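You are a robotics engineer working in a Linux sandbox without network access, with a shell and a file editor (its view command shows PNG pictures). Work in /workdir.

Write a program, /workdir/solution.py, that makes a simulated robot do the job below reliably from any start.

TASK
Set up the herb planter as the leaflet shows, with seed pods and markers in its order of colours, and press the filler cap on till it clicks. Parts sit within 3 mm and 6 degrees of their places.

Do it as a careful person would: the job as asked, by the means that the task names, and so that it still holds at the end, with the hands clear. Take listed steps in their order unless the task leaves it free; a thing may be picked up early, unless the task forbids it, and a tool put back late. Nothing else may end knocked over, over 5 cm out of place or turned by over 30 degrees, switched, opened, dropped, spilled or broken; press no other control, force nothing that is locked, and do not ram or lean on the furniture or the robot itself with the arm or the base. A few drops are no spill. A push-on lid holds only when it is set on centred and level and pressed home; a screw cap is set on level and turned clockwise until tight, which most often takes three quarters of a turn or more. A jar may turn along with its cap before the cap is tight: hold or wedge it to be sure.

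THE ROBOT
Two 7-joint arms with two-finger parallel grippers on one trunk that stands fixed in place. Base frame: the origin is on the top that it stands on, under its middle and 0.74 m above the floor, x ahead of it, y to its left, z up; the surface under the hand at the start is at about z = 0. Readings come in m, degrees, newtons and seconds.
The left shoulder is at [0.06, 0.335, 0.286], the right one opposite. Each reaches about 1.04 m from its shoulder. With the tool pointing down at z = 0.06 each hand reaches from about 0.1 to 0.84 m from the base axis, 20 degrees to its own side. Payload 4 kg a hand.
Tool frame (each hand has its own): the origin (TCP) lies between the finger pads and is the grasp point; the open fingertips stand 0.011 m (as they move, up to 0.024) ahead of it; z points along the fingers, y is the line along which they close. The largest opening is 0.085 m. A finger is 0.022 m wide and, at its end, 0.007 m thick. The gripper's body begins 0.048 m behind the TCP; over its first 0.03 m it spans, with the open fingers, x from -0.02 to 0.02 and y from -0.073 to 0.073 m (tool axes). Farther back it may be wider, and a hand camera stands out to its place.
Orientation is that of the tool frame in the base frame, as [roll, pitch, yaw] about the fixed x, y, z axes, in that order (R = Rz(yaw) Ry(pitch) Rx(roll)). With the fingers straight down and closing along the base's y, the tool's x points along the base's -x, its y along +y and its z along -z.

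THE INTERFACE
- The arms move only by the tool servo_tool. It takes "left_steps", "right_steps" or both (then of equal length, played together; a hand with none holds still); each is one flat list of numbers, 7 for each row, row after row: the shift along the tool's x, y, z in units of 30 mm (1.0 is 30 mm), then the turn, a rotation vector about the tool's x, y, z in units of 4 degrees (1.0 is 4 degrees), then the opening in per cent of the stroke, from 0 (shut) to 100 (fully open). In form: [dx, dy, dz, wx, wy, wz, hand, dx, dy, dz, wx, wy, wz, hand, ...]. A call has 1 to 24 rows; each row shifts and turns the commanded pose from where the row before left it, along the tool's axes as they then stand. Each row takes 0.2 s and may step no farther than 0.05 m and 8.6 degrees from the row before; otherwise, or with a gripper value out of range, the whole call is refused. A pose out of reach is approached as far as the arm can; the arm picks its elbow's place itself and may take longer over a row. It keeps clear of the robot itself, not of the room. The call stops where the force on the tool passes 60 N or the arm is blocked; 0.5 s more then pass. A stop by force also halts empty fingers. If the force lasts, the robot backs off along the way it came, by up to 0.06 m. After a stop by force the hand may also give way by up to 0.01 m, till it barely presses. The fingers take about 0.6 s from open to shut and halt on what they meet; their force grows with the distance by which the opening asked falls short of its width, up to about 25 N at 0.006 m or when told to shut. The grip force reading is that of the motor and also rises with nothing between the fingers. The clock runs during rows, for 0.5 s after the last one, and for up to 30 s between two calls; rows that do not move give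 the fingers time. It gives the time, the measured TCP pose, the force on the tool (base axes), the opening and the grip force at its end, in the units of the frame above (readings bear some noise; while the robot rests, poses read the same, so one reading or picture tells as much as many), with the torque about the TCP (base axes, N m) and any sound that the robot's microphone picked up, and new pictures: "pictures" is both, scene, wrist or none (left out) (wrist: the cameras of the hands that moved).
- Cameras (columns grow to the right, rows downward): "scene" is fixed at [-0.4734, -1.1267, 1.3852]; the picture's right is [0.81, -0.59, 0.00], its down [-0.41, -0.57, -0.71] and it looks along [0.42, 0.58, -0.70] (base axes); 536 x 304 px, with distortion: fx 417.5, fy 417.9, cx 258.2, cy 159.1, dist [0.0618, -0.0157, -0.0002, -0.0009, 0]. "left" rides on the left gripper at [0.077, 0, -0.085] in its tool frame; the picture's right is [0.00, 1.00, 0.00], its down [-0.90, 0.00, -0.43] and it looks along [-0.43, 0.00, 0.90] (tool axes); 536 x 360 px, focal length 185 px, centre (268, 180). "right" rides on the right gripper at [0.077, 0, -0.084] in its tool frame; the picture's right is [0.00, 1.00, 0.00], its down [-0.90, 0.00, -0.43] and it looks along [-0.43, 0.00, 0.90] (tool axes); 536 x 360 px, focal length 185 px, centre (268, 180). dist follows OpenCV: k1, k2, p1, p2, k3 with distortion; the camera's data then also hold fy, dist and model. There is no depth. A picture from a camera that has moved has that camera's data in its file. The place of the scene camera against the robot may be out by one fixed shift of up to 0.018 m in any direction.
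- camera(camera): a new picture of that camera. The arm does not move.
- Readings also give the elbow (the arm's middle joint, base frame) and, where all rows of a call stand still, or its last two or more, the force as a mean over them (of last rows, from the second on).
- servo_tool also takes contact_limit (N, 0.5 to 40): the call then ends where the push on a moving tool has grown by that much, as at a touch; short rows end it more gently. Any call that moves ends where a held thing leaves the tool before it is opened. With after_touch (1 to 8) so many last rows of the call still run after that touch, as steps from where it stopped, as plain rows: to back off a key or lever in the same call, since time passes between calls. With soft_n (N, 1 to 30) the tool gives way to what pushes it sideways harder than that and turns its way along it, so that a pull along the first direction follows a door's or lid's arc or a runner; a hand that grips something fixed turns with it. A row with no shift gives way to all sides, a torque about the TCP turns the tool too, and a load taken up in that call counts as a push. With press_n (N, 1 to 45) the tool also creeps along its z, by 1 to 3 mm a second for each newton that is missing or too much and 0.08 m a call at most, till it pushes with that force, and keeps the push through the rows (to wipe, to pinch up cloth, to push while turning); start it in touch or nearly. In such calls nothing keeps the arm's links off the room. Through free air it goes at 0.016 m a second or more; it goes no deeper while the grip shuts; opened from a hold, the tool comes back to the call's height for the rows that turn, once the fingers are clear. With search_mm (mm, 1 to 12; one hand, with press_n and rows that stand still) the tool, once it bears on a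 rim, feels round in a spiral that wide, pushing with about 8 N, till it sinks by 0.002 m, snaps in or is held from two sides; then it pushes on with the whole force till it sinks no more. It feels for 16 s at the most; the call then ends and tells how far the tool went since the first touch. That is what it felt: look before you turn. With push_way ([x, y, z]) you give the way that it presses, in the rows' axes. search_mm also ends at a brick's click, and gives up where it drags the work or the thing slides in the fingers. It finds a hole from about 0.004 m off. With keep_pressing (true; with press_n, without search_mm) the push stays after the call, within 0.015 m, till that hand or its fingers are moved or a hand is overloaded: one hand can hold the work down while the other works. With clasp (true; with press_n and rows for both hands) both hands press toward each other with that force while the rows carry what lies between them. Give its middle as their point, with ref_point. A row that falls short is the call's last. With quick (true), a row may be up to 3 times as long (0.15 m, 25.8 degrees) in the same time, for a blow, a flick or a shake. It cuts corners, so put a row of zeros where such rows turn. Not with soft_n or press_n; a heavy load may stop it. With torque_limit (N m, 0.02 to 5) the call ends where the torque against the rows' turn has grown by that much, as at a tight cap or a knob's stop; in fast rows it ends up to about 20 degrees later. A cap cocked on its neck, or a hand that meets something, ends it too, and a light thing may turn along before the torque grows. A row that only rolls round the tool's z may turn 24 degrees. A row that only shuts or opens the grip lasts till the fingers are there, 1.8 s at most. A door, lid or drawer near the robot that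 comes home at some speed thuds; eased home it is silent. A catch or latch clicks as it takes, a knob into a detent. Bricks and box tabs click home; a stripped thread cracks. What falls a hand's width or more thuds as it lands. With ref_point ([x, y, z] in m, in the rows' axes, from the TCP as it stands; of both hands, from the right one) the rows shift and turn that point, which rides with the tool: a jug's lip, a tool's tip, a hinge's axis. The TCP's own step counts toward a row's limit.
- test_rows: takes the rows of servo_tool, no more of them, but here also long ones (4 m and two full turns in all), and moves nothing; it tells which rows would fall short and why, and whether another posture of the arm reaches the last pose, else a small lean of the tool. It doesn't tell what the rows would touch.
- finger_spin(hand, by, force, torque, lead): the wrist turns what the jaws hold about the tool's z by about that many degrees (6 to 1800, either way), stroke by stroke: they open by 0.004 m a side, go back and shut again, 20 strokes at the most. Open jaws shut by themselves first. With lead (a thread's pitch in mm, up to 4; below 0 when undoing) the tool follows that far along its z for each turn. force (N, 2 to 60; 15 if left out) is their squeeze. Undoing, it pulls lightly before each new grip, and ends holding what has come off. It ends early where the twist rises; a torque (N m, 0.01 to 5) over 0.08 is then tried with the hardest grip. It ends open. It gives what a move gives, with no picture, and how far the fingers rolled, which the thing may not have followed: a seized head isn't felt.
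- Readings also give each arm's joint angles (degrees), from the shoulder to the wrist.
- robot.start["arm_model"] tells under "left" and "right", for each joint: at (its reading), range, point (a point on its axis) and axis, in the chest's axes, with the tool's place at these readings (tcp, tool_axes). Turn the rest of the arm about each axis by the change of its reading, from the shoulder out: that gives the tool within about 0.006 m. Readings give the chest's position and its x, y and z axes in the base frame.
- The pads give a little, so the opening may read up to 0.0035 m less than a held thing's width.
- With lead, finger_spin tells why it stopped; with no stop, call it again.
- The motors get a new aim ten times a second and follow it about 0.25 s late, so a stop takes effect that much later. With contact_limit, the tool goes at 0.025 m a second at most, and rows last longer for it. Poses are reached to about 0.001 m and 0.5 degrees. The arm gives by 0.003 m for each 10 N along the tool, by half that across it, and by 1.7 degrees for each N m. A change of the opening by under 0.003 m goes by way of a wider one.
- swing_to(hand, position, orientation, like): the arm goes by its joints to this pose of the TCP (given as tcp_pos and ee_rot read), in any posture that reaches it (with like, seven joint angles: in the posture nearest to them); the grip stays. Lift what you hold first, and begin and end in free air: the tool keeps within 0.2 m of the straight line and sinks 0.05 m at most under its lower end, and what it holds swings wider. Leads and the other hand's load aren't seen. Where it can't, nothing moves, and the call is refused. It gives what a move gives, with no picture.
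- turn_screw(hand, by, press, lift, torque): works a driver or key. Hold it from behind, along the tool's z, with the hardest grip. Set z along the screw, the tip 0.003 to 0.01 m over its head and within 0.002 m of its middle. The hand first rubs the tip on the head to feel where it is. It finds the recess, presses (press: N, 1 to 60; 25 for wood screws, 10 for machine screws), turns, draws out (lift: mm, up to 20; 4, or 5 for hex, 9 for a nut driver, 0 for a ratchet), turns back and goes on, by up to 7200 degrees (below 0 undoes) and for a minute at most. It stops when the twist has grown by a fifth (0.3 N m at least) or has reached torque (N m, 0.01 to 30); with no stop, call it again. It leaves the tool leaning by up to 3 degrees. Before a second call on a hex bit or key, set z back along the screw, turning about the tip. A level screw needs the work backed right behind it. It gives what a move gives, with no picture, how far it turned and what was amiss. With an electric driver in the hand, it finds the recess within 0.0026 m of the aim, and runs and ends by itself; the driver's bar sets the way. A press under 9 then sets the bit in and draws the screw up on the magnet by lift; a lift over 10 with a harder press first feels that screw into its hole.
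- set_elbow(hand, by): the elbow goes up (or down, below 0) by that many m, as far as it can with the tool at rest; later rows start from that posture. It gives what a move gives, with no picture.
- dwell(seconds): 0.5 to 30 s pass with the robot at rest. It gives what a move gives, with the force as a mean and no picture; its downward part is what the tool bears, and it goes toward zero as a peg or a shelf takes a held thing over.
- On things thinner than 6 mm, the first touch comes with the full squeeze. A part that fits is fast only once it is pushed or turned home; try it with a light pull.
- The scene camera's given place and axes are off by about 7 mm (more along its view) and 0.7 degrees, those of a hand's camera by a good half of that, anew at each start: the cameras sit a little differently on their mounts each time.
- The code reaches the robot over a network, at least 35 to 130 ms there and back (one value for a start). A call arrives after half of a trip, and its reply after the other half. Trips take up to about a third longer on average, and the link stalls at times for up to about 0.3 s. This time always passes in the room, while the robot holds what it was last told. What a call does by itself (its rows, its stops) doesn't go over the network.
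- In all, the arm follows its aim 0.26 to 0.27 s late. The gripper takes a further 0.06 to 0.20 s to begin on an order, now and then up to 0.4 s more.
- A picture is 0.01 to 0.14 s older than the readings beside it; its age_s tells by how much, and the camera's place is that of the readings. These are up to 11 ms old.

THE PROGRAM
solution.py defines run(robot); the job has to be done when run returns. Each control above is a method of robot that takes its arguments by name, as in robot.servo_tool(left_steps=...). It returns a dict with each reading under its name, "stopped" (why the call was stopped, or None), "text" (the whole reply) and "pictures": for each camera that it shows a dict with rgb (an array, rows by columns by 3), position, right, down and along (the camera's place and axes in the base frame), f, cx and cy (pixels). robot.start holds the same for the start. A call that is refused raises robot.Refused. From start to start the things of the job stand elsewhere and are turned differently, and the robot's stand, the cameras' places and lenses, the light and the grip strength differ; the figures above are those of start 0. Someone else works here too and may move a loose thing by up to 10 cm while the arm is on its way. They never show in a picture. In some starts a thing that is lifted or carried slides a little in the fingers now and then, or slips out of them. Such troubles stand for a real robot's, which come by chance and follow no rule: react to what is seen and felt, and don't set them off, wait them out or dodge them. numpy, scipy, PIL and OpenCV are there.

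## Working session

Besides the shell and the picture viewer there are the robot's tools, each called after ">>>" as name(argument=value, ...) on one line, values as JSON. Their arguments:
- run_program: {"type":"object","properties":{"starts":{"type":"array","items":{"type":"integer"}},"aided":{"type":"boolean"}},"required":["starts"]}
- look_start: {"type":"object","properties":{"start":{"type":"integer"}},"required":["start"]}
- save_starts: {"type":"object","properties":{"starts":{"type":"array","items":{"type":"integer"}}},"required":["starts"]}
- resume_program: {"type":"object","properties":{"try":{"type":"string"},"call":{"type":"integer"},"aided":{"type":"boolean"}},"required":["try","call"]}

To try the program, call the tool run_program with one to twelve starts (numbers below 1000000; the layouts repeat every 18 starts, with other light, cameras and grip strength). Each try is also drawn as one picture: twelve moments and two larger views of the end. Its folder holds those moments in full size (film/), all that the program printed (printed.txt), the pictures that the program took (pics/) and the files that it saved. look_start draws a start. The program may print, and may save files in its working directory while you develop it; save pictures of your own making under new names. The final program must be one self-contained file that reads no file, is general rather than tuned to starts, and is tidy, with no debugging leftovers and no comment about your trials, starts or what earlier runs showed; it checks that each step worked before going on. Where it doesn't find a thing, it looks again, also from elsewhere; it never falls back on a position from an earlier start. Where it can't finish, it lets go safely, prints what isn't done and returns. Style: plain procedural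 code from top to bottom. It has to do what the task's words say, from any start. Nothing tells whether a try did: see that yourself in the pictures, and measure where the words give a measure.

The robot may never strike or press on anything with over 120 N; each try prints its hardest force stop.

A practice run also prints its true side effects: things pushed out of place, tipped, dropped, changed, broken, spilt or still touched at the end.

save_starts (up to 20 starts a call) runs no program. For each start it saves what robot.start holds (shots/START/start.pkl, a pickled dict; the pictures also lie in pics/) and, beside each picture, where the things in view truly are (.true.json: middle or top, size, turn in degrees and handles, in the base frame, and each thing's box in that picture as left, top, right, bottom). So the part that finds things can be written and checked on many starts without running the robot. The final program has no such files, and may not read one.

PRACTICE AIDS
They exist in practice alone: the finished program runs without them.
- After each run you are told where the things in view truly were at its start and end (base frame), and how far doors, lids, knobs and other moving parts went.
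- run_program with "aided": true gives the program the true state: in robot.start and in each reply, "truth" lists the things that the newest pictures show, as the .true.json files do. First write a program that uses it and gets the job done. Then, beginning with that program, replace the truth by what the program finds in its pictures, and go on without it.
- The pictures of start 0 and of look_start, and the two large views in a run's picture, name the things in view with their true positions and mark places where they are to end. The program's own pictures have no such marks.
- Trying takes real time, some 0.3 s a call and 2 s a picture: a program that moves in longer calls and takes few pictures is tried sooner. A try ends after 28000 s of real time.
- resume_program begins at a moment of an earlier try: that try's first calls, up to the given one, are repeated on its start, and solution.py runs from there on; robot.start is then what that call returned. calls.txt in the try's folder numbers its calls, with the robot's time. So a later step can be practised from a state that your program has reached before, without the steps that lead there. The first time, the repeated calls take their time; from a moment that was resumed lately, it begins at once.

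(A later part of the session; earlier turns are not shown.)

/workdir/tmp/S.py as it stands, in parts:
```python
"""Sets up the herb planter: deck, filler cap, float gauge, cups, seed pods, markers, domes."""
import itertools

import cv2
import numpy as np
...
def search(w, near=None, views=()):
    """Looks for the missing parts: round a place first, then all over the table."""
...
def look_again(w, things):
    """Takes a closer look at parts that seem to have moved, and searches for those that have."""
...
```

```bash
cd /workdir
cat > an.sh <<'E'
#!/bin/bash
# anomalies of a run, each with the PICK line before it
python3 - "$1" "${2:-170}" <<'P'
import sys,re
last='';W=int(sys.argv[2]);pic=0;out=[]
for l in open(f'/workdir/runs/{sys.argv[1]}/printed.txt'):
    l=re.sub(r'np\.float\d\d|array','',l.rstrip());l=re.sub(r' +',' ',l).replace('[ ','[')
    if l.startswith(' pic '):pic=int(l.split()[1]);continue
    if l.startswith('PICK') and 'FAILED' not in l:
        last=l;hops=0
        if 'goal None' in l:out.append(last);last=''
        continue
    bad=bool(re.search(r'FAILED|GONE|DOUBT|NO PLAN|NO HOVER|NOT SEATED|no route|Not done|set up|refused|Traceback|Error|^END|not found|fall short',l))
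    if l.startswith(' . ') and re.search(r'left the|blocked|heard|force on|slip',l) and "'snap'" not in l:bad=True
    if l.startswith(' lower'):
        hops+=1;bad=hops in(4,21)
    m=re.match(r' hold .*match (\S+) (\d+).*shift \[(.*?)\] \[(.*?)\]',l)
    if m:bad=max(map(lambda x:abs(float(x)),m[3].split()))>3 or max(map(lambda x:abs(float(x)),m[4].split()))>3 or float(m[1])<0.4
    if bad:
        if last:out.append(last);last=''
        out.append(f'  [{pic}]'+l)
print('\n'.join(o[:W] for o in out))
P
E
chmod +x an.sh; for k in 14 3 8 15 9 10; do echo "== $k"; ./an.sh 014_start$k 150 | head -32; done; grep -h "^   test" runs/014_start3/printed.txt | sort | uniq -c
```

```text
== 14
PICK deck left lean 10 total 2.9 [0.365 0.3079 0.0085] tilt 0 goal -108 t 203.1
  [15]NO HOVER
PICK deck right lean 10 total 2.6 [0.365 0.3079 0.0085] tilt 0 goal -108 t 238.1
  [15]NO HOVER
PICK deck right lean -10 total 2.6 [0.365 0.3079 0.0085] tilt 0 goal -108 t 245.6
  [15]NO HOVER
PICK deck left lean 0 total 2.2 [0.365 0.3079 0.0085] tilt 0 goal -108 t 252.8
  [15]NO HOVER
PICK deck left lean 40 total 2.1 [0.365 0.3079 0.0085] tilt 0 goal -108 t 261.0
  [15]NO HOVER
PICK deck left lean 10 total 1.9 [0.365 0.3079 0.0085] tilt 0 goal -108 t 269.1
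  [15]NO HOVER
PICK deck right lean -40 total 1.8 [0.365 0.3079 0.0085] tilt 0 goal -108 t 277.2
  [15]NO HOVER
PICK deck left lean -20 total 1.7 [0.365 0.3079 0.0085] tilt 0 goal -108 t 285.9
  [15]NO HOVER
PICK deck right lean 10 total 1.6 [0.365 0.3079 0.0085] tilt 0 goal -108 t 294.2
  [15]NO HOVER
PICK deck right lean -10 total 1.6 [0.365 0.3079 0.0085] tilt 0 goal -108 t 309.0
  [15]NO HOVER
  [15]STEP FAILED deck
  [15]Not done: 1 x deck, 1 x cap, 1 x gauge, 4 x cup, 4 x pod, 4 x marker, 4 x dome, click of the cap
  [15]END t 329.1 calls 134 pics 15
== 3
  [9]no route left [0.3898 0.3298 0.34 ]
  [9]no route left [0.3898 0.3298 0.34 ]
  [9]no route left [0.3898 0.3298 0.34 ]
  [9]no route left [0.3898 0.3298 0.34 ]
  [9]no route left [0.3898 0.3298 0.34 ]
  [9]no route left [0.3898 0.3298 0.34 ]
  [9]no route left [0.3898 0.3298 0.34 ]
  [9]no route left [0.3898 0.3298 0.34 ]
  [9]no route left [0.3898 0.3298 0.34 ]
  [9]no route left [0.3898 0.3298 0.34 ]
PICK deck right lean 10 total 3.0 [0.214 0.0668 0.0084] tilt 3 goal -108 t 138.7
  [26] . r 197.1 n 6 p [0.369 -0.172 0.098] err [0.2 0.2 8.4] 0.3 sw 2 roll 161 q7 -14.7 F [-0.3, -0.2, 0.6] w 0.0081 {'contact_limit': 4} stopped in 
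PICK cap left lean 20 total 2.4 [0.6862 0.1013 0. ] tilt 0 goal -108 t 210.7
  [33] . l 245.6 n 7 p [0.406 -0.244 0.095] err [-0.2 -0.8 10. ] 0.3 sw -22 roll 281 q7 -99.6 F [0.6, 0.1, 1.0] w 0.0278 {'contact_limit': 4} stopped 
PICK gauge left lean 0 total 3.3 [0.4128 0.0879 0.008 ] tilt 0 goal -108 t 252.6
  [37] . l 287.8 n 21 p [0.408 -0.097 0.098] err [0.5 -0.1 8.6] 0.2 sw -11 roll 106 q7 65.4 F [0.0, 0.5, 1.9] w 0.0139 {'contact_limit': 4} stopped in
PICK cup right lean 0 total 3.0 [0.6315 -0.4419 -0. ] tilt 0 goal -108 t 292.5
  [41] . r 338.7 n 20 p [0.373 -0.063 0.093] err [0.8 0.4 7.2] 0.4 sw -8 roll 184 q7 -4.9 F [-0.1, -0.2, 0.2] w 0.0406 {'contact_limit': 4} stopped in
PICK cup right lean 10 total 2.9 [0.4301 -0.6686 -0. ] tilt 0 goal -42 t 343.6
  [45] . r 381.0 n 20 p [0.373 -0.129 0.094] err [-0.2 -0.4 6.9] 0.2 sw -9 roll 189 q7 0.7 F [-0.4, 0.8, 1.4] w 0.0405 {'contact_limit': 4} stopped in
PICK cup right lean 10 total 2.9 [0.4863 -0.2879 -0. ] tilt 0 goal 108 t 385.8
  [49] . r 412.0 n 20 p [0.372 -0.279 0.094] err [-1.6 -0.8 6.2] 0.3 sw -6 roll 204 q7 17.7 F [0.4, -0.1, 1.3] w 0.0409 {'contact_limit': 4} stopped i
PICK cup right lean 20 total 2.7 [0.2254 -0.4419 0.008 ] tilt 0 goal 42 t 416.9
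  [53] . r 447.0 n 20 p [0.373 -0.216 0.095] err [-1.2 1.7 7.3] 0.5 sw -2 roll 146 q7 -34.0 F [-0.8, -0.1, -0.2] w 0.0399 {'contact_limit': 4} stopped
PICK purple pod left lean 0 total 2.9 [0.2536 -0.1592 -0. ] tilt 0 goal -42 t 451.6
  [57] . l 488.3 n 22 p [0.371 -0.132 0.104] err [0.2 -1.5 5.3] 0.2 sw -37 roll 172 q7 19.8 F [-0.8, 1.2, -0.3] w 0.0343 {'contact_limit': 4} stopped 
PICK green pod right lean 10 total 2.8 [0.3841 -0.363 0.008 ] tilt 0 goal -108 t 492.9
  [61] . r 528.6 n 22 p [0.372 -0.065 0.105] err [0.7 -0.4 5.5] 0.2 sw -8 roll 160 q7 -27.3 F [0.0, -0.6, 1.0] w 0.0348 {'contact_limit': 4} stopped i
PICK red pod right lean 10 total 2.8 [0.3938 -0.533 0.008 ] tilt 0 goal 108 t 533.7
  [65] . r 564.6 n 22 p [0.371 -0.282 0.105] err [-0.3 -0.9 5.7] 0.4 sw -0 roll 141 q7 -37.4 F [-0.1, 0.8, 0.8] w 0.0347 {'contact_limit': 4} stopped 
PICK yellow pod right lean 30 total 2.4 [0.1349 -0.4541 0. ] tilt 0 goal 42 t 569.4
  [69] . r 607.8 n 22 p [0.368 -0.21 0.106] err [0.1 -0.6 5. ] 0.3 sw -13 roll 217 q7 26.4 F [0.1, 0.4, 0.4] w 0.0344 {'contact_limit': 4} stopped in 
== 8
  [9] . l 37.2 n 7 p [0.334 0.342 0.28 ] err [3.8 1.2 -2.1] 2.4 sw 13 roll 292 q7 -145.3 F [0.2, 0.2, -0.2] w 0.0852 stopped in row 7 (left hand): the
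PICK deck left lean 0 total 3.1 [0.1689 -0.1136 0.0048] tilt 2 goal -108 t 168.1
  [31] . l 231.5 n 6 p [0.368 -0.172 0.097] err [0.8 0.2 9. ] 0.4 sw -14 roll 42 q7 134.1 F [-1.1, 0.3, -1.9] w 0.0079 {'contact_limit': 4} stopped in
PICK cap right lean 10 total 2.7 [0.3629 0.1863 0.008 ] tilt 0 goal -108 t 254.7
  [38] . r 287.8 n 6 p [0.406 -0.245 0.095] err [-0.3 -0.1 9.4] 0.3 sw 2 roll 226 q7 51.6 F [1.3, 0.7, 0.1] w 0.028 {'contact_limit': 4} stopped in ro
PICK gauge left lean 0 total 3.2 [0.3939 0.3225 0. ] tilt 0 goal -108 t 295.4
  [42] . l 335.1 n 21 p [0.409 -0.098 0.098] err [0.7 -1.1 8.6] 0.5 sw -33 roll 137 q7 52.6 F [-0.2, 0.3, 1.1] w 0.0136 {'contact_limit': 4} stopped i
PICK cup right lean 0 total 3.0 [0.6415 -0.5061 -0. ] tilt 0 goal -108 t 340.0
  [45]DOUBT cup [0.6414 -0.506 -0. ]
  [48]GONE cup [0.6414 -0.506 -0. ]
PICK cup right lean 0 total 3.0 [0.4564 -0.6847 -0.0017] tilt 1 goal -108 t 383.5
  [56] . r 418.7 n 20 p [0.372 -0.063 0.093] err [-1.6 -0.7 6.3] 0.3 sw -17 roll 185 q7 -16.8 F [0.1, 0.2, 1.4] w 0.0397 {'contact_limit': 4} stopped 
PICK cup right lean 10 total 2.9 [0.4596 -0.5187 0.0065] tilt 0 goal -42 t 423.6
  [60] . r 457.3 n 20 p [0.374 -0.129 0.093] err [0.1 -0.5 6.4] 0.4 sw -18 roll 188 q7 -10.6 F [0.0, -0.8, 0.8] w 0.0402 {'contact_limit': 4} stopped 
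PICK cup right lean 10 total 2.9 [0.4068 -0.395 0.008 ] tilt 0 goal 108 t 462.1
  [64] . r 490.0 n 20 p [0.374 -0.277 0.095] err [-0.7 -0.4 6.6] 0.5 sw -13 roll 204 q7 7.4 F [-0.5, -0.4, 1.4] w 0.0407 {'contact_limit': 4} stopped 
PICK cup right lean 40 total 2.5 [0.693 -0.4299 -0. ] tilt 0 goal 42 t 494.8
  [68] . r 531.5 n 20 p [0.375 -0.223 0.094] err [0.3 0.1 7.7] 0.4 sw -10 roll 156 q7 -32.3 F [0.9, 0.1, 0.3] w 0.0407 {'contact_limit': 4} stopped in
PICK green pod right lean 0 total 2.9 [0.4895 -0.1371 0. ] tilt 0 goal -108 t 536.3
  [72] . r 565.8 n 22 p [0.373 -0.064 0.104] err [1. -0.4 4.9] 0.2 sw -4 roll 78 q7 -106.5 F [-0.3, -0.1, 0.4] w 0.0344 {'contact_limit': 4} stopped i
PICK yellow pod right lean 10 total 2.8 [0.2464 -0.5529 0.008 ] tilt 0 goal 42 t 570.5
  [76] . r 608.6 n 22 p [0.371 -0.214 0.105] err [-1. -0.4 2.5] 0.1 sw -14 roll 232 q7 34.8 F [-0.6, 0.3, 0.9] w 0.0344 {'contact_limit': 4} stopped i
PICK purple pod right lean 40 total 2.4 [0.1671 -0.4103 0. ] tilt 0 goal -42 t 613.1
  [80] . r 650.0 n 22 p [0.37 -0.124 0.106] err [-0.4 0.5 5.2] 0.3 sw -23 roll 209 q7 14.0 F [0.0, 0.5, -0.3] w 0.0348 {'contact_limit': 4} stopped in
PICK red pod right lean 40 total 2.3 [0.0911 -0.4373 0. ] tilt 0 goal 108 t 654.8
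  [84] . r 688.1 n 22 p [0.377 -0.288 0.106] err [0.7 -0.4 2.1] 0.4 sw -1 roll 156 q7 -23.6 F [-1.1, 0.6, 0.5] w 0.0344 {'contact_limit': 4} stopped i
PICK yellow marker right lean 0 total 3.2 [0.2586 0.157 0.008 ] tilt 0 goal 42 t 692.9
  [88] . r 722.8 n 8 p [0.329 -0.214 0.131] err [0.2 0.2 20.9] 0.2 sw -11 roll 246 q7 51.0 F [-0.7, 0.4, -0.8] w 0.0041 {'contact_limit': 4} stopped i
  [88] . r 725.5 n 9 p [0.329 -0.212 0.131] err [-0.4 0.8 20.8] 0.4 sw -11 roll 245 q7 49.9 F [-0.1, 0.1, 0.4] w 0.0041 {'contact_limit': 4} stopped i
  [88] . r 731.4 n 8 p [0.329 -0.214 0.131] err [-0.1 0.8 20.6] 0.5 sw -11 roll 246 q7 50.6 F [0.2, -0.5, -0.1] w 0.0041 {'contact_limit': 4} stopped 
  [88] . r 738.1 n 8 p [0.328 -0.213 0.118] err [0.2 0.5 8. ] 0.3 sw -11 roll 246 q7 48.8 F [-0.4, 0.2, 0.6] w 0.0041 {'contact_limit': 4} stopped in 
  [88] lower [0. -1.] [-0.8 0.5 0. ]
== 15
PICK deck right lean 10 total 3.0 [0.2852 0.1391 0.0084] tilt 0 goal -108 t 177.0
  [29] . r 234.7 n 7 p [0.319 -0.122 0.098] err [-1. -0.2 8.6] 0.2 sw 1 roll 153 q7 -25.3 F [0.1, 0.6, -2.1] w 0.0079 {'contact_limit': 4} stopped in 
PICK cap left lean 0 total 2.8 [0.5031 0.217 0. ] tilt 0 goal -108 t 248.1
  [36] . l 285.8 n 7 p [0.355 -0.197 0.093] err [0.8 0.1 10.3] 0.4 sw -31 roll 286 q7 -99.6 F [-0.1, 1.1, 1.1] w 0.028 {'contact_limit': 4} stopped in
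PICK gauge left lean 0 total 3.3 [0.4137 0.2632 0.008 ] tilt 0 goal -108 t 292.9
  [40] . l 331.4 n 20 p [0.357 -0.048 0.097] err [0.7 -1.3 8.9] 0.2 sw -19 roll 87 q7 90.8 F [0.3, -0.5, 0.4] w 0.0139 {'contact_limit': 4} stopped in
PICK cup left lean 0 total 3.0 [0.1278 -0.0638 -0. ] tilt 0 goal -108 t 336.6
  [44] . l 368.1 n 20 p [0.319 -0.015 0.092] err [-0.4 -0.5 7.5] 0.2 sw -24 roll 71 q7 112.4 F [-0.5, 1.1, -0.6] w 0.04 {'contact_limit': 4} stopped i
PICK cup left lean 0 total 2.9 [0.4421 -0.0359 -0. ] tilt 0 goal -42 t 373.4
  [48] . l 411.7 n 20 p [0.321 -0.08 0.092] err [0.1 0.7 8.1] 0.3 sw -16 roll 169 q7 6.4 F [0.4, 0.7, 0.6] w 0.0395 {'contact_limit': 4} stopped in ro
PICK cup left lean 10 total 2.8 [0.209 -0.267 -0. ] tilt 0 goal 108 t 416.4
  [51]DOUBT dome [0.1618 -0.3637 0.0079]
PICK cup left lean 10 total 2.8 [0.2092 -0.2671 -0. ] tilt 0 goal 108 t 449.2
  [57] . l 489.7 n 20 p [0.323 -0.229 0.094] err [0.4 -0.2 7.3] 0.2 sw -30 roll 265 q7 -79.3 F [-0.2, 0.0, -0.1] w 0.0404 {'contact_limit': 4} stopped
PICK cup right lean 20 total 2.7 [0.2562 -0.4611 0.008 ] tilt 0 goal 42 t 494.6
  [61] . r 532.5 n 20 p [0.324 -0.169 0.095] err [0.1 -0.5 8.1] 0.1 sw 5 roll 142 q7 -30.9 F [0.3, -0.9, 0.5] w 0.0401 {'contact_limit': 4} stopped in
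PICK purple pod left lean 0 total 2.9 [0.1512 -0.1877 -0. ] tilt 0 goal -42 t 537.2
  [65] . l 575.4 n 22 p [0.321 -0.082 0.104] err [0.6 -0.3 3.4] 0.2 sw -37 roll 291 q7 -96.7 F [0.7, -0.1, 0.4] w 0.0349 {'contact_limit': 4} stopped 
PICK yellow pod right lean 10 total 2.8 [0.271 -0.5298 0.008 ] tilt 0 goal 42 t 580.1
  [69] . r 622.5 n 22 p [0.321 -0.163 0.105] err [0. 0.3 5.3] 0.5 sw -5 roll 222 q7 36.9 F [0.3, -0.3, 0.0] w 0.0348 {'contact_limit': 4} stopped in r
PICK red pod right lean 10 total 2.8 [0.4275 -0.1937 -0. ] tilt 0 goal 108 t 627.0
  [73] . r 657.7 n 22 p [0.322 -0.231 0.105] err [0.3 -0.1 3. ] 0.4 sw 2 roll 155 q7 -18.3 F [1.0, 0.0, 0.2] w 0.035 {'contact_limit': 4} stopped in r
PICK green pod right lean 10 total 2.7 [0.1439 -0.5804 -0. ] tilt 0 goal -108 t 662.4
  [77] . r 696.2 n 22 p [0.323 -0.014 0.105] err [0.7 0.5 5.5] 0.2 sw 0 roll 141 q7 -37.0 F [0.5, 0.6, -0.1] w 0.0351 {'contact_limit': 4} stopped in 
PICK purple marker left lean 0 total 3.2 [0.4014 0.2212 0.008 ] tilt 0 goal -42 t 700.9
  [81] . l 739.6 n 8 p [0.277 -0.081 0.118] err [-0.6 -0.3 8. ] 0.2 sw -23 roll 308 q7 -126.0 F [-0.3, 0.0, 0.5] w 0.0041 {'contact_limit': 4} stopped
PICK red marker left lean 0 total 3.0 [0.3321 0.2303 0.008 ] tilt 0 goal 108 t 744.1
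  [84]DOUBT green marker [0.2544 0.24 0.009 ]
PICK green marker right lean 0 total 3.4 [0.2624 0.2388 0.008 ] tilt 0 goal -108 t 766.5
  [90] . r 810.0 n 8 p [0.277 -0.014 0.119] err [-0.1 0.6 7.7] 0.6 sw -5 roll 214 q7 27.7 F [-0.1, -0.6, 0.3] w 0.0041 {'contact_limit': 4} stopped in
PICK red marker left lean 0 total 3.0 [0.332 0.2298 0.008 ] tilt 0 goal 108 t 815.2
  [93]PUT FAILED True
== 9
PICK deck right lean 10 total 3.0 [0.3668 0.1249 0.0086] tilt 0 goal -108 t 192.7
  [32] . r 250.2 n 7 p [0.368 -0.123 0.098] err [-0.1 -0.6 8.2] 0.1 sw 12 roll 155 q7 -9.4 F [-0.2, -1.0, 1.2] w 0.0082 {'contact_limit': 4} stopped i
PICK cap right lean 135 total 1.7 [0.1937 0.2766 0.0285] tilt 180 goal None t 262.9
  [38]DOUBT cap [0.194 0.2767 0.0285]
PICK cap right lean -135 total 1.6 [0.1944 0.2771 0.0285] tilt 180 goal None t 322.8
  [44] . r 399.5 n 20 p [0.145 0.105 0.029] err [-0.6 -0.7 10.6] 0.1 sw -7 roll 210 q7 26.1 F [-0.1, -1.0, 1.3] w 0.0296 {'contact_limit': 4} stopped 
PICK cap left lean -50 total 1.3 [0.154 0.104 0.0135] tilt 90 goal -108 t 402.7
  [45]DOUBT cap [0.154 0.104 0.0135]
  [48]GONE cap [0.154 0.104 0.0135]
PICK cap right lean 10 total 2.4 [0.1524 0.0987 -0.0038] tilt 4 goal -108 t 459.9
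  [54] . r 502.8 n 7 p [0.405 -0.199 0.096] err [-0. -0.8 11.3] 0.2 sw 15 roll 140 q7 -19.7 F [0.7, -0.5, 0.2] w 0.0278 {'contact_limit': 4} stopped i
  [54] . r 517.8 n 5 p [0.397 -0.194 0.111] err [-0.9 0.1 8.9] 0.0 sw 14 roll 139 q7 -22.4 F [-0.8, -0.8, 0.0] w 0.0 {'contact_limit': 3} stopped in r
  [57]NOT SEATED cap
  [59]GONE cap [0.4048 -0.1977 0.0589]
PICK cap left lean 0 total 2.4 [0.4101 -0.2005 0.062 ] tilt 4 goal -108 t 559.2
  [67] . l 597.4 n 6 p [0.404 -0.199 0.095] err [-1.1 -0.5 10.6] 0.4 sw -37 roll 165 q7 24.2 F [-0.3, 1.2, 1.2] w 0.0276 {'contact_limit': 4} stopped 
  [67] . l 613.6 n 4 p [0.406 -0.198 0.11 ] err [0.4 -0.2 9.2] 0.1 sw -38 roll 164 q7 25.1 F [-0.3, 0.4, 1.2] w 0.0 {'contact_limit': 3} stopped in ro
PICK gauge left lean 0 total 3.3 [0.4723 0.3154 0. ] tilt 0 goal -108 t 624.4
  [71] . l 658.0 n 21 p [0.406 -0.049 0.098] err [-1. -1.2 9. ] 0.2 sw -21 roll 71 q7 109.7 F [0.1, -1.9, 1.8] w 0.0138 {'contact_limit': 4} stopped i
PICK cup left lean 0 total 3.0 [0.1872 -0.0854 -0. ] tilt 0 goal -108 t 663.0
  [75] . l 698.9 n 20 p [0.371 -0.014 0.092] err [0.1 0.8 6.8] 0.2 sw -47 roll 217 q7 -16.7 F [-0.5, 0.6, 0.1] w 0.0406 {'contact_limit': 4} stopped i
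PICK cup right lean 10 total 2.9 [0.4039 -0.4761 0.008 ] tilt 0 goal 108 t 703.7
  [79] . r 745.0 n 21 p [0.372 -0.231 0.093] err [-1.4 -0.1 7. ] 0.2 sw -9 roll 168 q7 -21.8 F [-0.1, -0.7, -0.2] w 0.0406 {'contact_limit': 4} stoppe
PICK cup right lean 20 total 2.8 [0.311 -0.3089 0.008 ] tilt 0 goal -42 t 750.2
  [83] . r 785.6 n 20 p [0.371 -0.084 0.094] err [-1. -0.2 7.5] 0.1 sw -8 roll 123 q7 -66.5 F [-0.3, -0.8, 1.6] w 0.0401 {'contact_limit': 4} stopped 
PICK cup right lean 50 total 2.1 [0.5001 -0.5577 0.0141] tilt 78 goal 42 t 790.9
  [87] . r 828.7 n 20 p [0.378 -0.172 0.093] err [0.8 -0.8 8.2] 0.4 sw 6 roll 159 q7 -16.1 F [0.7, 0.2, -0.5] w 0.0394 {'contact_limit': 4} stopped in
PICK purple pod right lean 0 total 2.8 [0.4747 -0.1692 0. ] tilt 0 goal -42 t 833.5
  [91] . r 863.6 n 22 p [0.37 -0.081 0.104] err [-0.5 -0.4 5.8] 0.2 sw -3 roll 186 q7 4.4 F [-0.2, 0.2, 0.3] w 0.0348 {'contact_limit': 4} stopped in 
PICK green pod right lean 10 total 2.7 [0.6802 -0.4675 0. ] tilt 0 goal -108 t 868.4
  [95] . r 919.8 n 22 p [0.37 -0.016 0.104] err [-0.1 -1.1 5.7] 0.1 sw -13 roll 168 q7 -23.9 F [-1.0, 0.8, 0.7] w 0.0349 {'contact_limit': 4} stopped 
PICK yellow pod right lean 10 total 2.7 [0.4198 -0.6006 -0. ] tilt 0 goal 42 t 924.9
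== 10
PICK deck left lean 0 total 2.5 [0.3299 0.451 0.008 ] tilt 0 goal -108 t 178.5
  [32] . l 249.2 n 7 p [0.367 0.227 0.096] err [0.5 -0.5 8.1] 0.3 sw -31 roll 162 q7 30.1 F [-1.0, -0.2, 0.9] w 0.008 {'contact_limit': 4} stopped in 
PICK cap left lean 40 total 2.2 [0.0941 0.4697 -0. ] tilt 0 goal -108 t 272.0
  [39] . l 304.5 n 7 p [0.405 0.161 0.098] err [-0.1 0.5 10.9] 0.3 sw -25 roll 199 q7 -17.6 F [1.0, 0.8, 1.1] w 0.0275 {'contact_limit': 4} stopped in
PICK gauge left lean 0 total 3.3 [0.4344 0.7166 -0. ] tilt 0 goal -108 t 311.8
  [43] . l 343.9 n 21 p [0.407 0.302 0.097] err [-1.2 -0.5 9.2] 0.4 sw -27 roll 316 q7 -128.0 F [-0.2, -0.4, 0.8] w 0.0141 {'contact_limit': 4} stoppe
PICK cup left lean 0 total 3.0 [0.332 0.0414 0.008 ] tilt 0 goal 108 t 348.9
  [47] . l 394.5 n 20 p [0.372 0.12 0.092] err [-0.2 -0.3 6.5] 0.3 sw -36 roll 210 q7 -14.8 F [0.3, 0.8, -0.4] w 0.0398 {'contact_limit': 4} stopped i
PICK cup right lean 10 total 2.8 [0.6236 -0.0381 -0. ] tilt 0 goal 42 t 399.6
  [51] . r 438.6 n 20 p [0.374 0.183 0.093] err [0.1 0.2 7.4] 0.5 sw 9 roll 89 q7 -83.0 F [-0.7, 0.3, 0.9] w 0.0407 {'contact_limit': 4} stopped in ro
PICK cup left lean 10 total 2.8 [0.1075 -0.0077 -0. ] tilt 0 goal -108 t 443.6
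  [55] . l 485.4 n 20 p [0.372 0.333 0.094] err [-0.3 0.3 7.3] 0.2 sw -24 roll 117 q7 67.1 F [-0.1, -0.2, -0.4] w 0.0398 {'contact_limit': 4} stopped 
PICK cup right lean 60 total 1.6 [0.1995 0.0357 0.0141] tilt 78 goal None t 595.5
  [76] . r 646.4 n 19 p [0.134 0.071 0.071] err [-1.2 0.5 7.5] 0.2 sw -27 roll 165 q7 -33.4 F [-0.3, 0.3, 1.3] w 0.0406 {'contact_limit': 4} stopped i
PICK cup left lean 10 total 2.8 [0.124 0.0753 0. ] tilt 0 goal -42 t 649.4
  [79] . l 687.2 n 20 p [0.372 0.267 0.094] err [-0.9 1. 6.7] 0.2 sw -33 roll 116 q7 79.6 F [-0.8, -0.5, 1.5] w 0.0407 {'contact_limit': 4} stopped in
PICK yellow pod left lean 0 total 2.9 [0.3528 -0.0738 0.008 ] tilt 0 goal 42 t 692.6
  [83] . l 727.4 n 22 p [0.372 0.186 0.104] err [0.3 0.9 1.6] 0.2 sw -30 roll 127 q7 63.9 F [-0.6, 0.0, 0.4] w 0.0344 {'contact_limit': 4} stopped in 
PICK red pod right lean 0 total 2.9 [0.2147 0.1271 -0. ] tilt 0 goal 108 t 732.1
  [87] . r 772.0 n 22 p [0.372 0.119 0.104] err [0.6 -0. 5.8] 0.3 sw -14 roll 230 q7 39.6 F [-0.4, -0.7, 0.6] w 0.0348 {'contact_limit': 4} stopped in
PICK purple pod left lean 0 total 2.8 [0.2212 -0.0494 0.008 ] tilt 0 goal -42 t 777.0
  [91] . l 830.2 n 22 p [0.372 0.269 0.103] err [0.9 -0.7 2.3] 0.4 sw -30 roll 304 q7 -113.7 F [0.7, 0.8, 0.0] w 0.0351 {'contact_limit': 4} stopped i
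PICK green pod right lean -20 total 2.5 [0.1828 0.197 -0. ] tilt 0 goal -108 t 834.8
  [95] . r 884.1 n 22 p [0.368 0.332 0.108] err [-0.2 0.4 6.3] 0.1 sw 22 roll 173 q7 11.2 F [0.2, 0.2, 1.0] w 0.0344 {'contact_limit': 4} stopped in r
PICK red marker left lean 0 total 3.4 [0.4018 0.5711 0.008 ] tilt 0 goal 108 t 889.0
  [99] . l 932.0 n 9 p [0.329 0.12 0.131] err [0.8 -0. 21.8] 0.1 sw -24 roll 277 q7 -93.7 F [-0.6, 0.0, 0.7] w 0.0042 {'contact_limit': 4} stopped in 
  [99] . l 935.8 n 9 p [0.328 0.121 0.117] err [-0.6 0.3 7.8] 0.1 sw -24 roll 276 q7 -91.6 F [-0.8, 0.1, 0.2] w 0.0042 {'contact_limit': 4} stopped in
PICK purple marker left lean 0 total 3.3 [0.4721 0.571 0.008 ] tilt 0 goal -42 t 940.6
  [103] . l 969.1 n 8 p [0.328 0.27 0.118] err [-0.2 0.1 8.7] 0.3 sw -18 roll 246 q7 -70.1 F [0.0, 0.1, 1.1] w 0.004 {'contact_limit': 4} stopped in r
PICK green marker left lean 0 total 3.0 [0.332 0.571 0.008] tilt 0 goal -108 t 974.3
  [107] . l 1003.5 n 9 p [0.328 0.336 0.118] err [-0. 0.1 8.2] 0.4 sw -25 roll 231 q7 -46.6 F [-0.6, 0.1, 0.2] w 0.004 {'contact_limit': 4} stopped in
PICK yellow marker left lean 0 total 3.1 [0.2624 0.5714 0.008 ] tilt 0 goal 42 t 1008.5
     38    test every row is in reach
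```

```bash
cd /workdir && python - <<'E'
s=open('an.sh').read()
s=s.replace("""and "'snap'" not in l:bad=True""","""and "'snap'" not in l and 'changed by as' not in l:bad=True;l=re.sub(r' err .* F ',' F ',l)""")
s=s.replace("print('\\n'.join(o[:W] for o in out))","import itertools\nprint('\\n'.join(o[:W] for o,_ in itertools.groupby(out)))")
open('an.sh','w').write(s)
E
for k in 3 8 15 9 10 17; do echo "== $k"; ./an.sh 014_start$k 150 | head -36; done
```

```text
== 3
  [9]no route left [0.3898 0.3298 0.34 ]
PICK yellow marker right lean 0 total 3.0 [0.2637 0.1702 0.0086] tilt 4 goal 42 t 688.9
  [81] lower [0. -1.] [-0.7 0.2 0.4]
PICK dome left lean 20 total 2.8 [0.1851 -0.3043 0. ] tilt 0 goal 42 t 925.2
  [102]The planter is set up.
  [102]END t 976.8 calls 596 pics 102
== 8
  [9] . l 37.2 n 7 p [0.334 0.342 0.28 ] F [0.2, 0.2, -0.2] w 0.0852 stopped in row 7 (left hand): the arm was blocked (upper arm on something outside
PICK cup right lean 0 total 3.0 [0.6415 -0.5061 -0. ] tilt 0 goal -108 t 340.0
  [45]DOUBT cup [0.6414 -0.506 -0. ]
  [48]GONE cup [0.6414 -0.506 -0. ]
PICK yellow marker right lean 0 total 3.2 [0.2586 0.157 0.008 ] tilt 0 goal 42 t 692.9
  [88] lower [0. -1.] [-0.8 0.5 0. ]
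PICK green marker right lean 0 total 3.4 [0.3288 0.1591 0.008 ] tilt 0 goal -108 t 742.8
  [92] lower [0. -1.] [-0.7 -0.1 0. ]
PICK purple marker left lean 0 total 3.4 [0.4687 0.1633 0.008 ] tilt 0 goal -42 t 787.5
  [96] lower [0. -1.] [-1.2 0.7 0.4]
PICK dome right lean 10 total 2.9 [0.3434 -0.462 0.008 ] tilt 0 goal -42 t 992.4
  [117]The planter is set up.
  [117]END t 1025.3 calls 615 pics 117
== 15
PICK cup left lean 10 total 2.8 [0.209 -0.267 -0. ] tilt 0 goal 108 t 416.4
  [51]DOUBT dome [0.1618 -0.3637 0.0079]
PICK red marker left lean 0 total 3.0 [0.3321 0.2303 0.008 ] tilt 0 goal 108 t 744.1
  [84]DOUBT green marker [0.2544 0.24 0.009 ]
PICK red marker left lean 0 total 3.0 [0.332 0.2298 0.008 ] tilt 0 goal 108 t 815.2
  [93]PUT FAILED True
  [93] . l 860.4 n 6 p [0.353 0.18 0.185] F [0.9, -0.6, 0.3] w 0.0042 stopped in row 6 (left hand): the arm was blocked (upper arm on something outsid
PICK dome right lean 50 total 1.7 [0.1625 -0.364 0.0072] tilt 16 goal 42 t 1105.6
  [120]The planter is set up.
  [120]END t 1140.1 calls 681 pics 120
== 9
PICK cap right lean 135 total 1.7 [0.1937 0.2766 0.0285] tilt 180 goal None t 262.9
  [38]DOUBT cap [0.194 0.2767 0.0285]
PICK cap right lean -135 total 1.6 [0.1944 0.2771 0.0285] tilt 180 goal None t 322.8
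PICK cap left lean -50 total 1.3 [0.154 0.104 0.0135] tilt 90 goal -108 t 402.7
  [45]DOUBT cap [0.154 0.104 0.0135]
  [48]GONE cap [0.154 0.104 0.0135]
PICK cap right lean 10 total 2.4 [0.1524 0.0987 -0.0038] tilt 4 goal -108 t 459.9
  [57]NOT SEATED cap
  [59]GONE cap [0.4048 -0.1977 0.0589]
PICK dome right lean 20 total 3.0 [0.1667 -0.6124 0. ] tilt 0 goal 42 t 1299.4
  [136]Not done: click of the cap
  [136]END t 1341.1 calls 794 pics 136
== 10
PICK cup right lean 60 total 1.6 [0.1995 0.0357 0.0141] tilt 78 goal None t 595.5
PICK yellow marker left lean 0 total 3.1 [0.2624 0.5714 0.008 ] tilt 0 goal 42 t 1008.5
  [109]DOUBT yellow marker [0.2624 0.5714 0.008 ]
PICK dome left lean 0 total 3.3 [0.4852 0.0919 0. ] tilt 0 goal 108 t 1064.0
  [118] hold dome match 0.53 187 first 0.53 shift [0.7 -0.1 3.6] [0.1 0.6 0. ]
PICK dome left lean 10 total 3.1 [0.2359 -0.2115 0.007 ] tilt 10 goal -108 t 1105.4
  [119]NO HOVER
PICK dome left lean -10 total 3.1 [0.2359 -0.2115 0.007 ] tilt 10 goal -108 t 1111.4
  [119]NO HOVER
PICK dome left lean 10 total 3.1 [0.4759 -0.1821 0.008 ] tilt 0 goal -108 t 1115.3
  [119]NO HOVER
PICK dome left lean 10 total 3.1 [0.4759 -0.1821 0.008 ] tilt 0 goal -108 t 1120.0
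  [119]NO HOVER
PICK dome left lean 10 total 3.1 [0.4759 -0.1821 0.008 ] tilt 0 goal -108 t 1127.1
  [119]NO HOVER
PICK dome left lean -10 total 3.1 [0.4759 -0.1821 0.008 ] tilt 0 goal -108 t 1133.8
  [119]NO HOVER
PICK dome left lean -10 total 3.1 [0.4759 -0.1821 0.008 ] tilt 0 goal -108 t 1141.0
  [119]NO HOVER
PICK dome left lean -10 total 3.1 [0.4759 -0.1821 0.008 ] tilt 0 goal -108 t 1148.0
  [119]NO HOVER
PICK dome left lean -10 total 2.8 [0.2359 -0.2115 0.007 ] tilt 10 goal -42 t 1249.8
  [131]The planter is set up.
  [131]END t 1315.6 calls 700 pics 131
== 17
PICK purple pod right lean 40 total 2.1 [0.0427 -0.4147 -0. ] tilt 0 goal -42 t 736.2
  [74] . r 766.8 n 17 p [0.192 -0.502 0.212] F [-0.8, -0.9, -0.1] w 0.0001 stopped in row 17 (right hand): the held thing left the tool; the commanded
  [74]PUT FAILED False
PICK purple pod right lean 20 total 2.6 [0.1527 -0.5014 -0. ] tilt 0 goal -42 t 786.2
  [81] . r 806.2 n 16 p [0.334 -0.412 0.213] F [-0.5, -0.4, 0.4] w 0.0002 stopped in row 7 (right hand): the held thing left the tool; the commanded p
  [81]PUT FAILED False
PICK purple pod right lean 70 total 2.2 [0.1427 -0.5198 0.0121] tilt 83 goal None t 823.7
  [89] hold purple pod match 0.87 120 first 0.87 shift [-0.9 0. 2.2] [-0. -3.2 0. ]
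PICK purple pod right lean 50 total 1.9 [0.1028 0.1116 0.0121] tilt 83 goal -42 t 902.1
  [91]PICK FAILED
PICK purple pod left lean -70 total 2.8 [0.1014 0.1134 0.0122] tilt 83 goal None t 939.2
PICK red marker left lean 0 total 3.0 [0.352 0.3211 0.008 ] tilt 0 goal 108 t 1097.5
  [106] . l 1113.3 n 8 p [0.353 0.323 0.158] F [0.4, -0.4, -0.4] w 0.0 stopped in row 8 (left hand): the held thing left the tool; the commanded pose 
  [106]PUT FAILED False
PICK red marker left lean 0 total 3.0 [0.3518 0.3208 0.008 ] tilt 0 goal 108 t 1135.8
  [113] . l 1161.9 n 8 p [0.353 0.32 0.121] F [0.1, 0.3, -0.4] w 0.0 stopped in row 7 (left hand): the held thing left the tool; the commanded pose is
  [113]PUT FAILED False
PICK yellow marker left lean 30 total 2.4 [0.2118 0.3208 0.008 ] tilt 0 goal 42 t 1274.0
  [129] hold yellow marker match 0.68 43 first 0.68 shift [-1.5 0. 1.6] [0. -3.2 -0. ]
  [129] lower [0. -1.] [0.4 1. 13.9]
  [132]NOT SEATED yellow marker
PICK yellow marker left lean 0 total 3.1 [0.2847 -0.0631 0.0642] tilt 4 goal 42 t 1393.8
  [137] lower [0. -1.] [-1.5 0.6 12.3]
PICK dome right lean 0 total 3.0 [0.4568 -0.5265 0. ] tilt 0 goal -108 t 1499.5
  [144] . r 1532.1 n 16 p [0.47 -0.091 0.17 ] F [0.2, -0.6, -0.4] w 0.0003 stopped in row 14 (right hand): the held thing left the tool; the commanded
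  [144]PUT FAILED False
PICK dome right lean 20 total 2.9 [0.2585 -0.5543 0. ] tilt 0 goal -42 t 1634.2
  [159] . r 1658.6 n 16 p [0.433 -0.299 0.176] F [0.2, -0.1, 0.3] w 0.0 stopped in row 10 (right hand): the held thing left the tool; the commanded po
  [159]PUT FAILED False
PICK dome right lean 10 total 2.9 [0.3755 -0.4515 0.0101] tilt 12 goal -42 t 1671.3
  [167]The planter is set up.
  [167]END t 1717.7 calls 964 pics 167
```

```bash
cd /workdir && for k in 12 0 1; do echo "== $k"; ./an.sh 014_start$k 140 | head -60; done
```

```text
== 12
PICK cap right lean 10 total 2.7 [0.1704 0.0885 0. ] tilt 0 goal -108 t 251.5
  [37] lower [0. -1.] [0.3 1.5 4.1]
  [37] lower [3.6 1. ] [-3.4 -3. 8.6]
  [38] hold cap match 0.78 57 first 0.78 shift [0.5 -0. 3.4] [0. 0.3 -0. ]
PICK cup left lean 10 total 2.8 [0.1831 -0.2419 -0. ] tilt 0 goal -108 t 432.1
  [45]DOUBT dome [0.2385 -0.392 0.008 ]
PICK purple pod right lean 90 total 2.2 [0.2058 -0.5199 0.0121] tilt 83 goal None t 752.1
PICK purple pod left lean 60 total 1.5 [0.1724 0.1085 0.0121] tilt 83 goal -42 t 824.6
  [79]NO PLAN pod
  [82]NO PLAN pod
  [85]NO PLAN pod
  [88]NO PLAN pod
  [91]NO PLAN pod
  [94]NO PLAN pod
  [97]NO PLAN pod
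  [100]NO PLAN pod
  [103]NO PLAN pod
  [106]NO PLAN pod
  [109]NO PLAN pod
  [112]NO PLAN pod
  [115]NO PLAN pod
  [118]NO PLAN pod
  [121]NO PLAN pod
  [124]STEP FAILED pod
PICK dome right lean 20 total 2.7 [0.238 -0.3917 0.008 ] tilt 0 goal -42 t 1734.9
  [156]Not done: 1 x pod
  [156]END t 1769.3 calls 817 pics 156
== 0
PICK deck right lean 0 total 3.1 [0.3017 0.2261 0.0084] tilt 0 goal -108 t 214.9
  [26]NO HOVER
PICK deck right lean 0 total 2.7 [0.3017 0.2261 0.0084] tilt 0 goal -108 t 250.2
  [26]NO HOVER
PICK cup left lean -10 total 2.9 [0.3274 -0.2699 0.008 ] tilt 0 goal 108 t 488.7
  [48] hold cup match 0.75 69 first 0.75 shift [-4. -0.1 2.1] [-0.1 -3.2 -0. ]
PICK cup right lean 40 total 2.4 [0.0463 -0.2135 -0. ] tilt 0 goal 42 t 580.5
  [53]NO HOVER
PICK cup left lean 20 total 2.3 [0.0463 -0.2135 -0. ] tilt 0 goal 42 t 588.3
  [55] . l 624.8 n 11 p [0.046 -0.209 0.207] F [0.4, 0.8, -0.6] w 0.0002 stopped in row 11 (left hand): the held thing left the tool; the co
  [55]PUT FAILED False
PICK red marker left lean 0 total 3.0 [0.3389 0.3216 0.008 ] tilt 0 goal 108 t 959.3
  [88] . l 978.8 n 7 p [0.39 0.141 0.182] F [0.5, 0.9, 0.2] w 0.0 stopped in row 7 (left hand): the held thing left the tool; the commanded 
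  [88]PUT FAILED False
PICK yellow marker left lean 30 total 2.3 [0.1988 0.3246 0.008 ] tilt 0 goal 42 t 1052.0
  [101] hold yellow marker match 0.63 41 first 0.63 shift [-2.3 -0. 1.9] [0. -3.7 -0. ]
  [101] lower [0. -1.] [-0.3 1.1 13.1]
PICK red marker left lean 90 total 1.3 [0.4208 0.2956 0.0104] tilt 90 goal None t 1172.8
PICK red marker right lean 50 total 1.0 [0.5124 0.3428 0.002 ] tilt 90 goal 108 t 1237.0
  [112]NOT SEATED red marker
PICK dome right lean 20 total 2.9 [0.2412 -0.445 0.008 ] tilt 0 goal 42 t 1493.0
  [134]The planter is set up.
  [134]END t 1533.4 calls 919 pics 134
== 1
PICK gauge left lean 10 total 3.2 [0.3232 0.3485 0. ] tilt 0 goal -108 t 287.3
  [43] hold gauge match 0.39 54 first 0.39 shift [0.3 -0. -0.4] [-0. 0.1 0. ]
PICK cup right lean 10 total 2.8 [0.4169 -0.5859 0.008 ] tilt 0 goal 42 t 461.1
  [58]DOUBT dome [0.3287 -0.6206 0.0059]
PICK dome right lean 0 total 3.1 [0.3289 -0.62 0.0046] tilt 12 goal -108 t 823.5
  [98] . r 849.0 n 9 p [0.33 -0.629 0.176] F [0.2, -0.2, -0.4] w 0.0458 {'heard': 'thud', 'hardest press of base, trunk or arm so far': '46 
  [98] . r 850.2 n 16 p [0.368 -0.59 0.175] F [2.7, 4.2, -1.4] w 0.0 stopped in row 3 (right hand): the held thing left the tool; the comman
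  [98]PUT FAILED False
PICK dome right lean 20 total 2.8 [0.1386 -0.5202 0.0044] tilt 0 goal -42 t 1048.9
  [375]STEP FAILED dome
  [375]Not done: 1 x dome
  [375]END t 2796.2 calls 1439 pics 375
```

```bash
cd /workdir && for k in 13 16; do echo "== $k"; ./an.sh 014_start$k 130 | head -90; done; grep -h -o "hardest press[^}]*" runs/014_*/printed.txt | sort | uniq -c; grep -l "hardest press" runs/014_*/printed.txt
```

```text
== 13
PICK cap left lean 0 total 2.8 [0.526 0.3162 0. ] tilt 0 goal -108 t 294.9
  [38]DOUBT cap [0.5259 0.3164 0. ]
  [40]GONE cap [0.5259 0.3164 0. ]
PICK cup right lean 10 total 2.9 [0.441 -0.2116 0.008 ] tilt 0 goal -108 t 504.3
  [63] hold cup match 0.89 68 first 0.89 shift [-1.3 0. 3.3] [0. 0.6 -0. ]
PICK purple marker left lean 0 total 3.2 [0.4033 0.3426 0.008 ] tilt 0 goal -42 t 779.2
  [87] hold purple marker match 0.38 13 first 0.38 shift [0.1 -0.1 0.3] [-0. -0. -0.]
PICK yellow marker left lean 30 total 2.2 [0.1939 0.3305 0.008 ] tilt 0 goal 42 t 920.8
  [99] hold yellow marker match 0.73 40 first 0.73 shift [-2.8 0.1 1. ] [-0. -3.2 0. ]
  [99] lower [0. -1.] [-0.3 1.2 12.7]
  [102]NOT SEATED yellow marker
  [104]GONE yellow marker [0.2785 -0.0632 0.0653]
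  [385]STEP FAILED marker
PICK dome right lean 30 total 2.7 [0.2259 -0.3979 0.008 ] tilt 0 goal 108 t 3426.0
  [401]Not done: 1 x marker
  [401]END t 3475.2 calls 1778 pics 401
== 16
PICK cup right lean 10 total 2.9 [0.4882 -0.2103 -0.002 ] tilt 1 goal 108 t 438.7
  [56]NOT SEATED cup
  [58]GONE cup [0.3709 -0.2805 0.0187]
PICK cup right lean 20 total 2.7 [0.2642 -0.325 -0.0018] tilt 0 goal 42 t 601.6
  [115]NO PLAN cup
  [119]no route left [0.0792 0.1106 0.18 ]
  [119]GONE cup [0.0508 -0.0017 0.0056]
  [154]NO PLAN cup
  [158]no route left [0.0792 0.1106 0.18 ]
  [158]GONE cup [0.05 -0.0015 0.0053]
  [193]NO PLAN cup
  [196]GONE cup [0.3815 -0.8261 0.0221]
  [230]NO PLAN cup
  [234]no route left [0.0792 0.1106 0.18 ]
  [234]GONE cup [0.0507 -0.0017 0.0052]
  [270]NO PLAN cup
  [273]GONE cup [0.3824 -0.827 0.0221]
  [307]NO PLAN cup
  [311]no route left [0.0792 0.1106 0.18 ]
  [311]GONE cup [0.0506 -0.0023 0.0057]
  [347]NO PLAN cup
  [351]no route left [0.0792 0.1106 0.18 ]
  [351]GONE cup [0.0496 -0.0038 0.0043]
  [368]STEP FAILED cup
PICK dome right lean 20 total 3.0 [0.3122 -0.4892 0.008 ] tilt 0 goal 42 t 3147.1
  [416]Not done: 1 x cup
  [416]END t 3179.2 calls 1533 pics 416
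    794 hardest press of base, trunk or arm so far': '32 N'
    179 hardest press of base, trunk or arm so far': '39 N', 'stops so far': 1
      1 hardest press of base, trunk or arm so far': '44 N'
   1416 hardest press of base, trunk or arm so far': '46 N'
    596 hardest press of base, trunk or arm so far': '54 N', 'stops so far': 1
runs/014_start1/printed.txt
runs/014_start12/printed.txt
runs/014_start15/printed.txt
runs/014_start8/printed.txt
```

```bash
cd /workdir && for k in 1 12 15 8; do echo "== $k"; grep -m1 -B7 -A1 "hardest press" runs/014_start$k/printed.txt | sed 's/  */ /g' | cut -c1-215; done; grep -m1 -o "the arm was blocked.*" runs/014_start8/printed.txt
```

```text
== 1
bounds [0.22, 0.13, 0.39]
order (0, 1, 2, 3) 9.3927 7.8575
 . l 36.0 n 7 p [0.336 0.338 0.312] err [ 1.2 -0.2 -0.5] 0.3 sw 8 roll 290 q7 -136.8 F [-0.7, -0.1, -0.6] w 0.0852 
elbow left 8 -21
 . l 44.9 n 7 p [0.33 0.335 0.322] err [ 0.4 -0.1 -0.4] 0.4 sw -13 roll 244 q7 -71.2 F [-0.5, 0.1, -0.3] w 0.0852 
 . l 46.9 n 7 p [0.329 0.332 0.333] err [-0.7 -0.3 0.6] 0.1 sw -10 roll 199 q7 -28.7 F [0.5, -0.6, -0.5] w 0.0852 
elbow left -10 -20
 . l 50.2 n 6 p [0.39 0.33 0.344] err [ 0.2 -0.2 4.5] 0.9 sw 16 roll 162 q7 -13.9 F [-0.1, -0.9, 0.5] w 0.0852 {'the left upper arm leant on something, up to 45 N': '', 'hardest press of base, trunk or arm so far': 
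elbow left 16 -19
== 12
 . l 35.7 n 7 p [0.33 0.347 0.311] err [ 0. 0.3 -0.1] 0.2 sw 10 roll 289 q7 -138.0 F [-1.1, -0.7, 0.8] w 0.0854 
elbow left 10 -21
 . l 44.8 n 7 p [0.33 0.341 0.322] err [0.1 0.3 0.4] 0.1 sw -12 roll 243 q7 -71.3 F [0.6, 0.2, -0.5] w 0.0854 
 . l 46.9 n 7 p [0.33 0.335 0.33 ] err [ 0.2 0.3 -1.3] 0.3 sw -9 roll 198 q7 -28.4 F [-0.6, 0.3, 0.1] w 0.0854 
elbow left -9 -19
 . l 50.2 n 6 p [0.39 0.329 0.342] err [-0.3 -1. 2.1] 0.5 sw 17 roll 162 q7 -13.8 F [0.1, -0.4, 0.4] w 0.0854 {'the left upper arm leant on something, up to 19 N': ''}
elbow left 17 -19
 . r 61.8 n 7 p [0.279 0.142 0.176] err [-0.5 1. -3.5] 0.3 sw -19 roll 180 q7 -14.4 F [-0.4, -0.3, -0.2] w 0.085 {'hardest press of base, trunk or arm so far': '32 N'}
 . r 62.6 n 1 p [0.279 0.142 0.177] err [-0.3 -0.5 0.5] 0.2 sw -20 roll 180 q7 -14.4 F [0.7, -0.3, -0.4] w 0.085 {'hardest press of base, trunk or arm so far': '32 N'}
== 15
elbow left 65 65
 . l 857.3 n 7 p [0.377 0.025 0.183] err [ 99.7 256. 1.2] 8.8 sw 65 roll 281 q7 -175.0 F [0.3, 0.5, 0.6] w 0.0042 
elbow left 65 65
 . l 858.2 n 7 p [0.377 0.023 0.183] err [ 99.6 253.7 1.1] 8.9 sw 64 roll 281 q7 -175.4 F [-0.2, 0.2, -0.8] w 0.0042 
PUT FAILED True
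PUT red marker score 1.3 [0.3321 0.2297 0.008 ]
elbow left 64 64
 . l 860.4 n 6 p [0.353 0.18 0.185] err [ 20.5 -49.4 2.7] 1.3 sw 46 roll 262 q7 -155.8 F [0.9, -0.6, 0.3] w 0.0042 stopped in row 6 (left hand): the arm was blocked (upper arm on something outside); the commanded po
PUT red marker score 0.8 [0.3321 0.2297 0.008 ]
== 8
 pic 8
 . r 27.1 n 6 p [ 0.154 -0.069 0.282] err [-1.3 -2.1 2.1] 0.2 sw 0 roll 180 q7 2.1 F [0.2, -0.2, 0.1] w 0.0852 
 . r 27.9 n 1 p [ 0.155 -0.069 0.282] err [ 0.2 -0.2 -0.1] 0.1 sw 0 roll 180 q7 2.1 F [-0.2, -0.6, 0.7] w 0.0852 
 pic 9
calibrate [('tank', [0.3669, -0.1721, 0.0], 0.0, 0.89)] [-0.1 -0.6 -0.4 1. -0.9 0.9] [ 1.5 0.4 -1.1 1.3 -0.4 2.4]
bounds [0.22, 0.16, 0.39]
order (0, 1, 2, 3) 9.2601 7.7777
 . l 37.2 n 7 p [0.334 0.342 0.28 ] err [ 3.8 1.2 -2.1] 2.4 sw 13 roll 292 q7 -145.3 F [0.2, 0.2, -0.2] w 0.0852 stopped in row 7 (left hand): the arm was blocked (upper arm on something outside); the commanded pose
elbow left 13 -22
the arm was blocked (upper arm on something outside); the commanded pose is now  {'the left upper arm leant on something, up to 60 N': '', 'hardest press of base, trunk or arm so far': '54 N', 'stops so far': 1}
```

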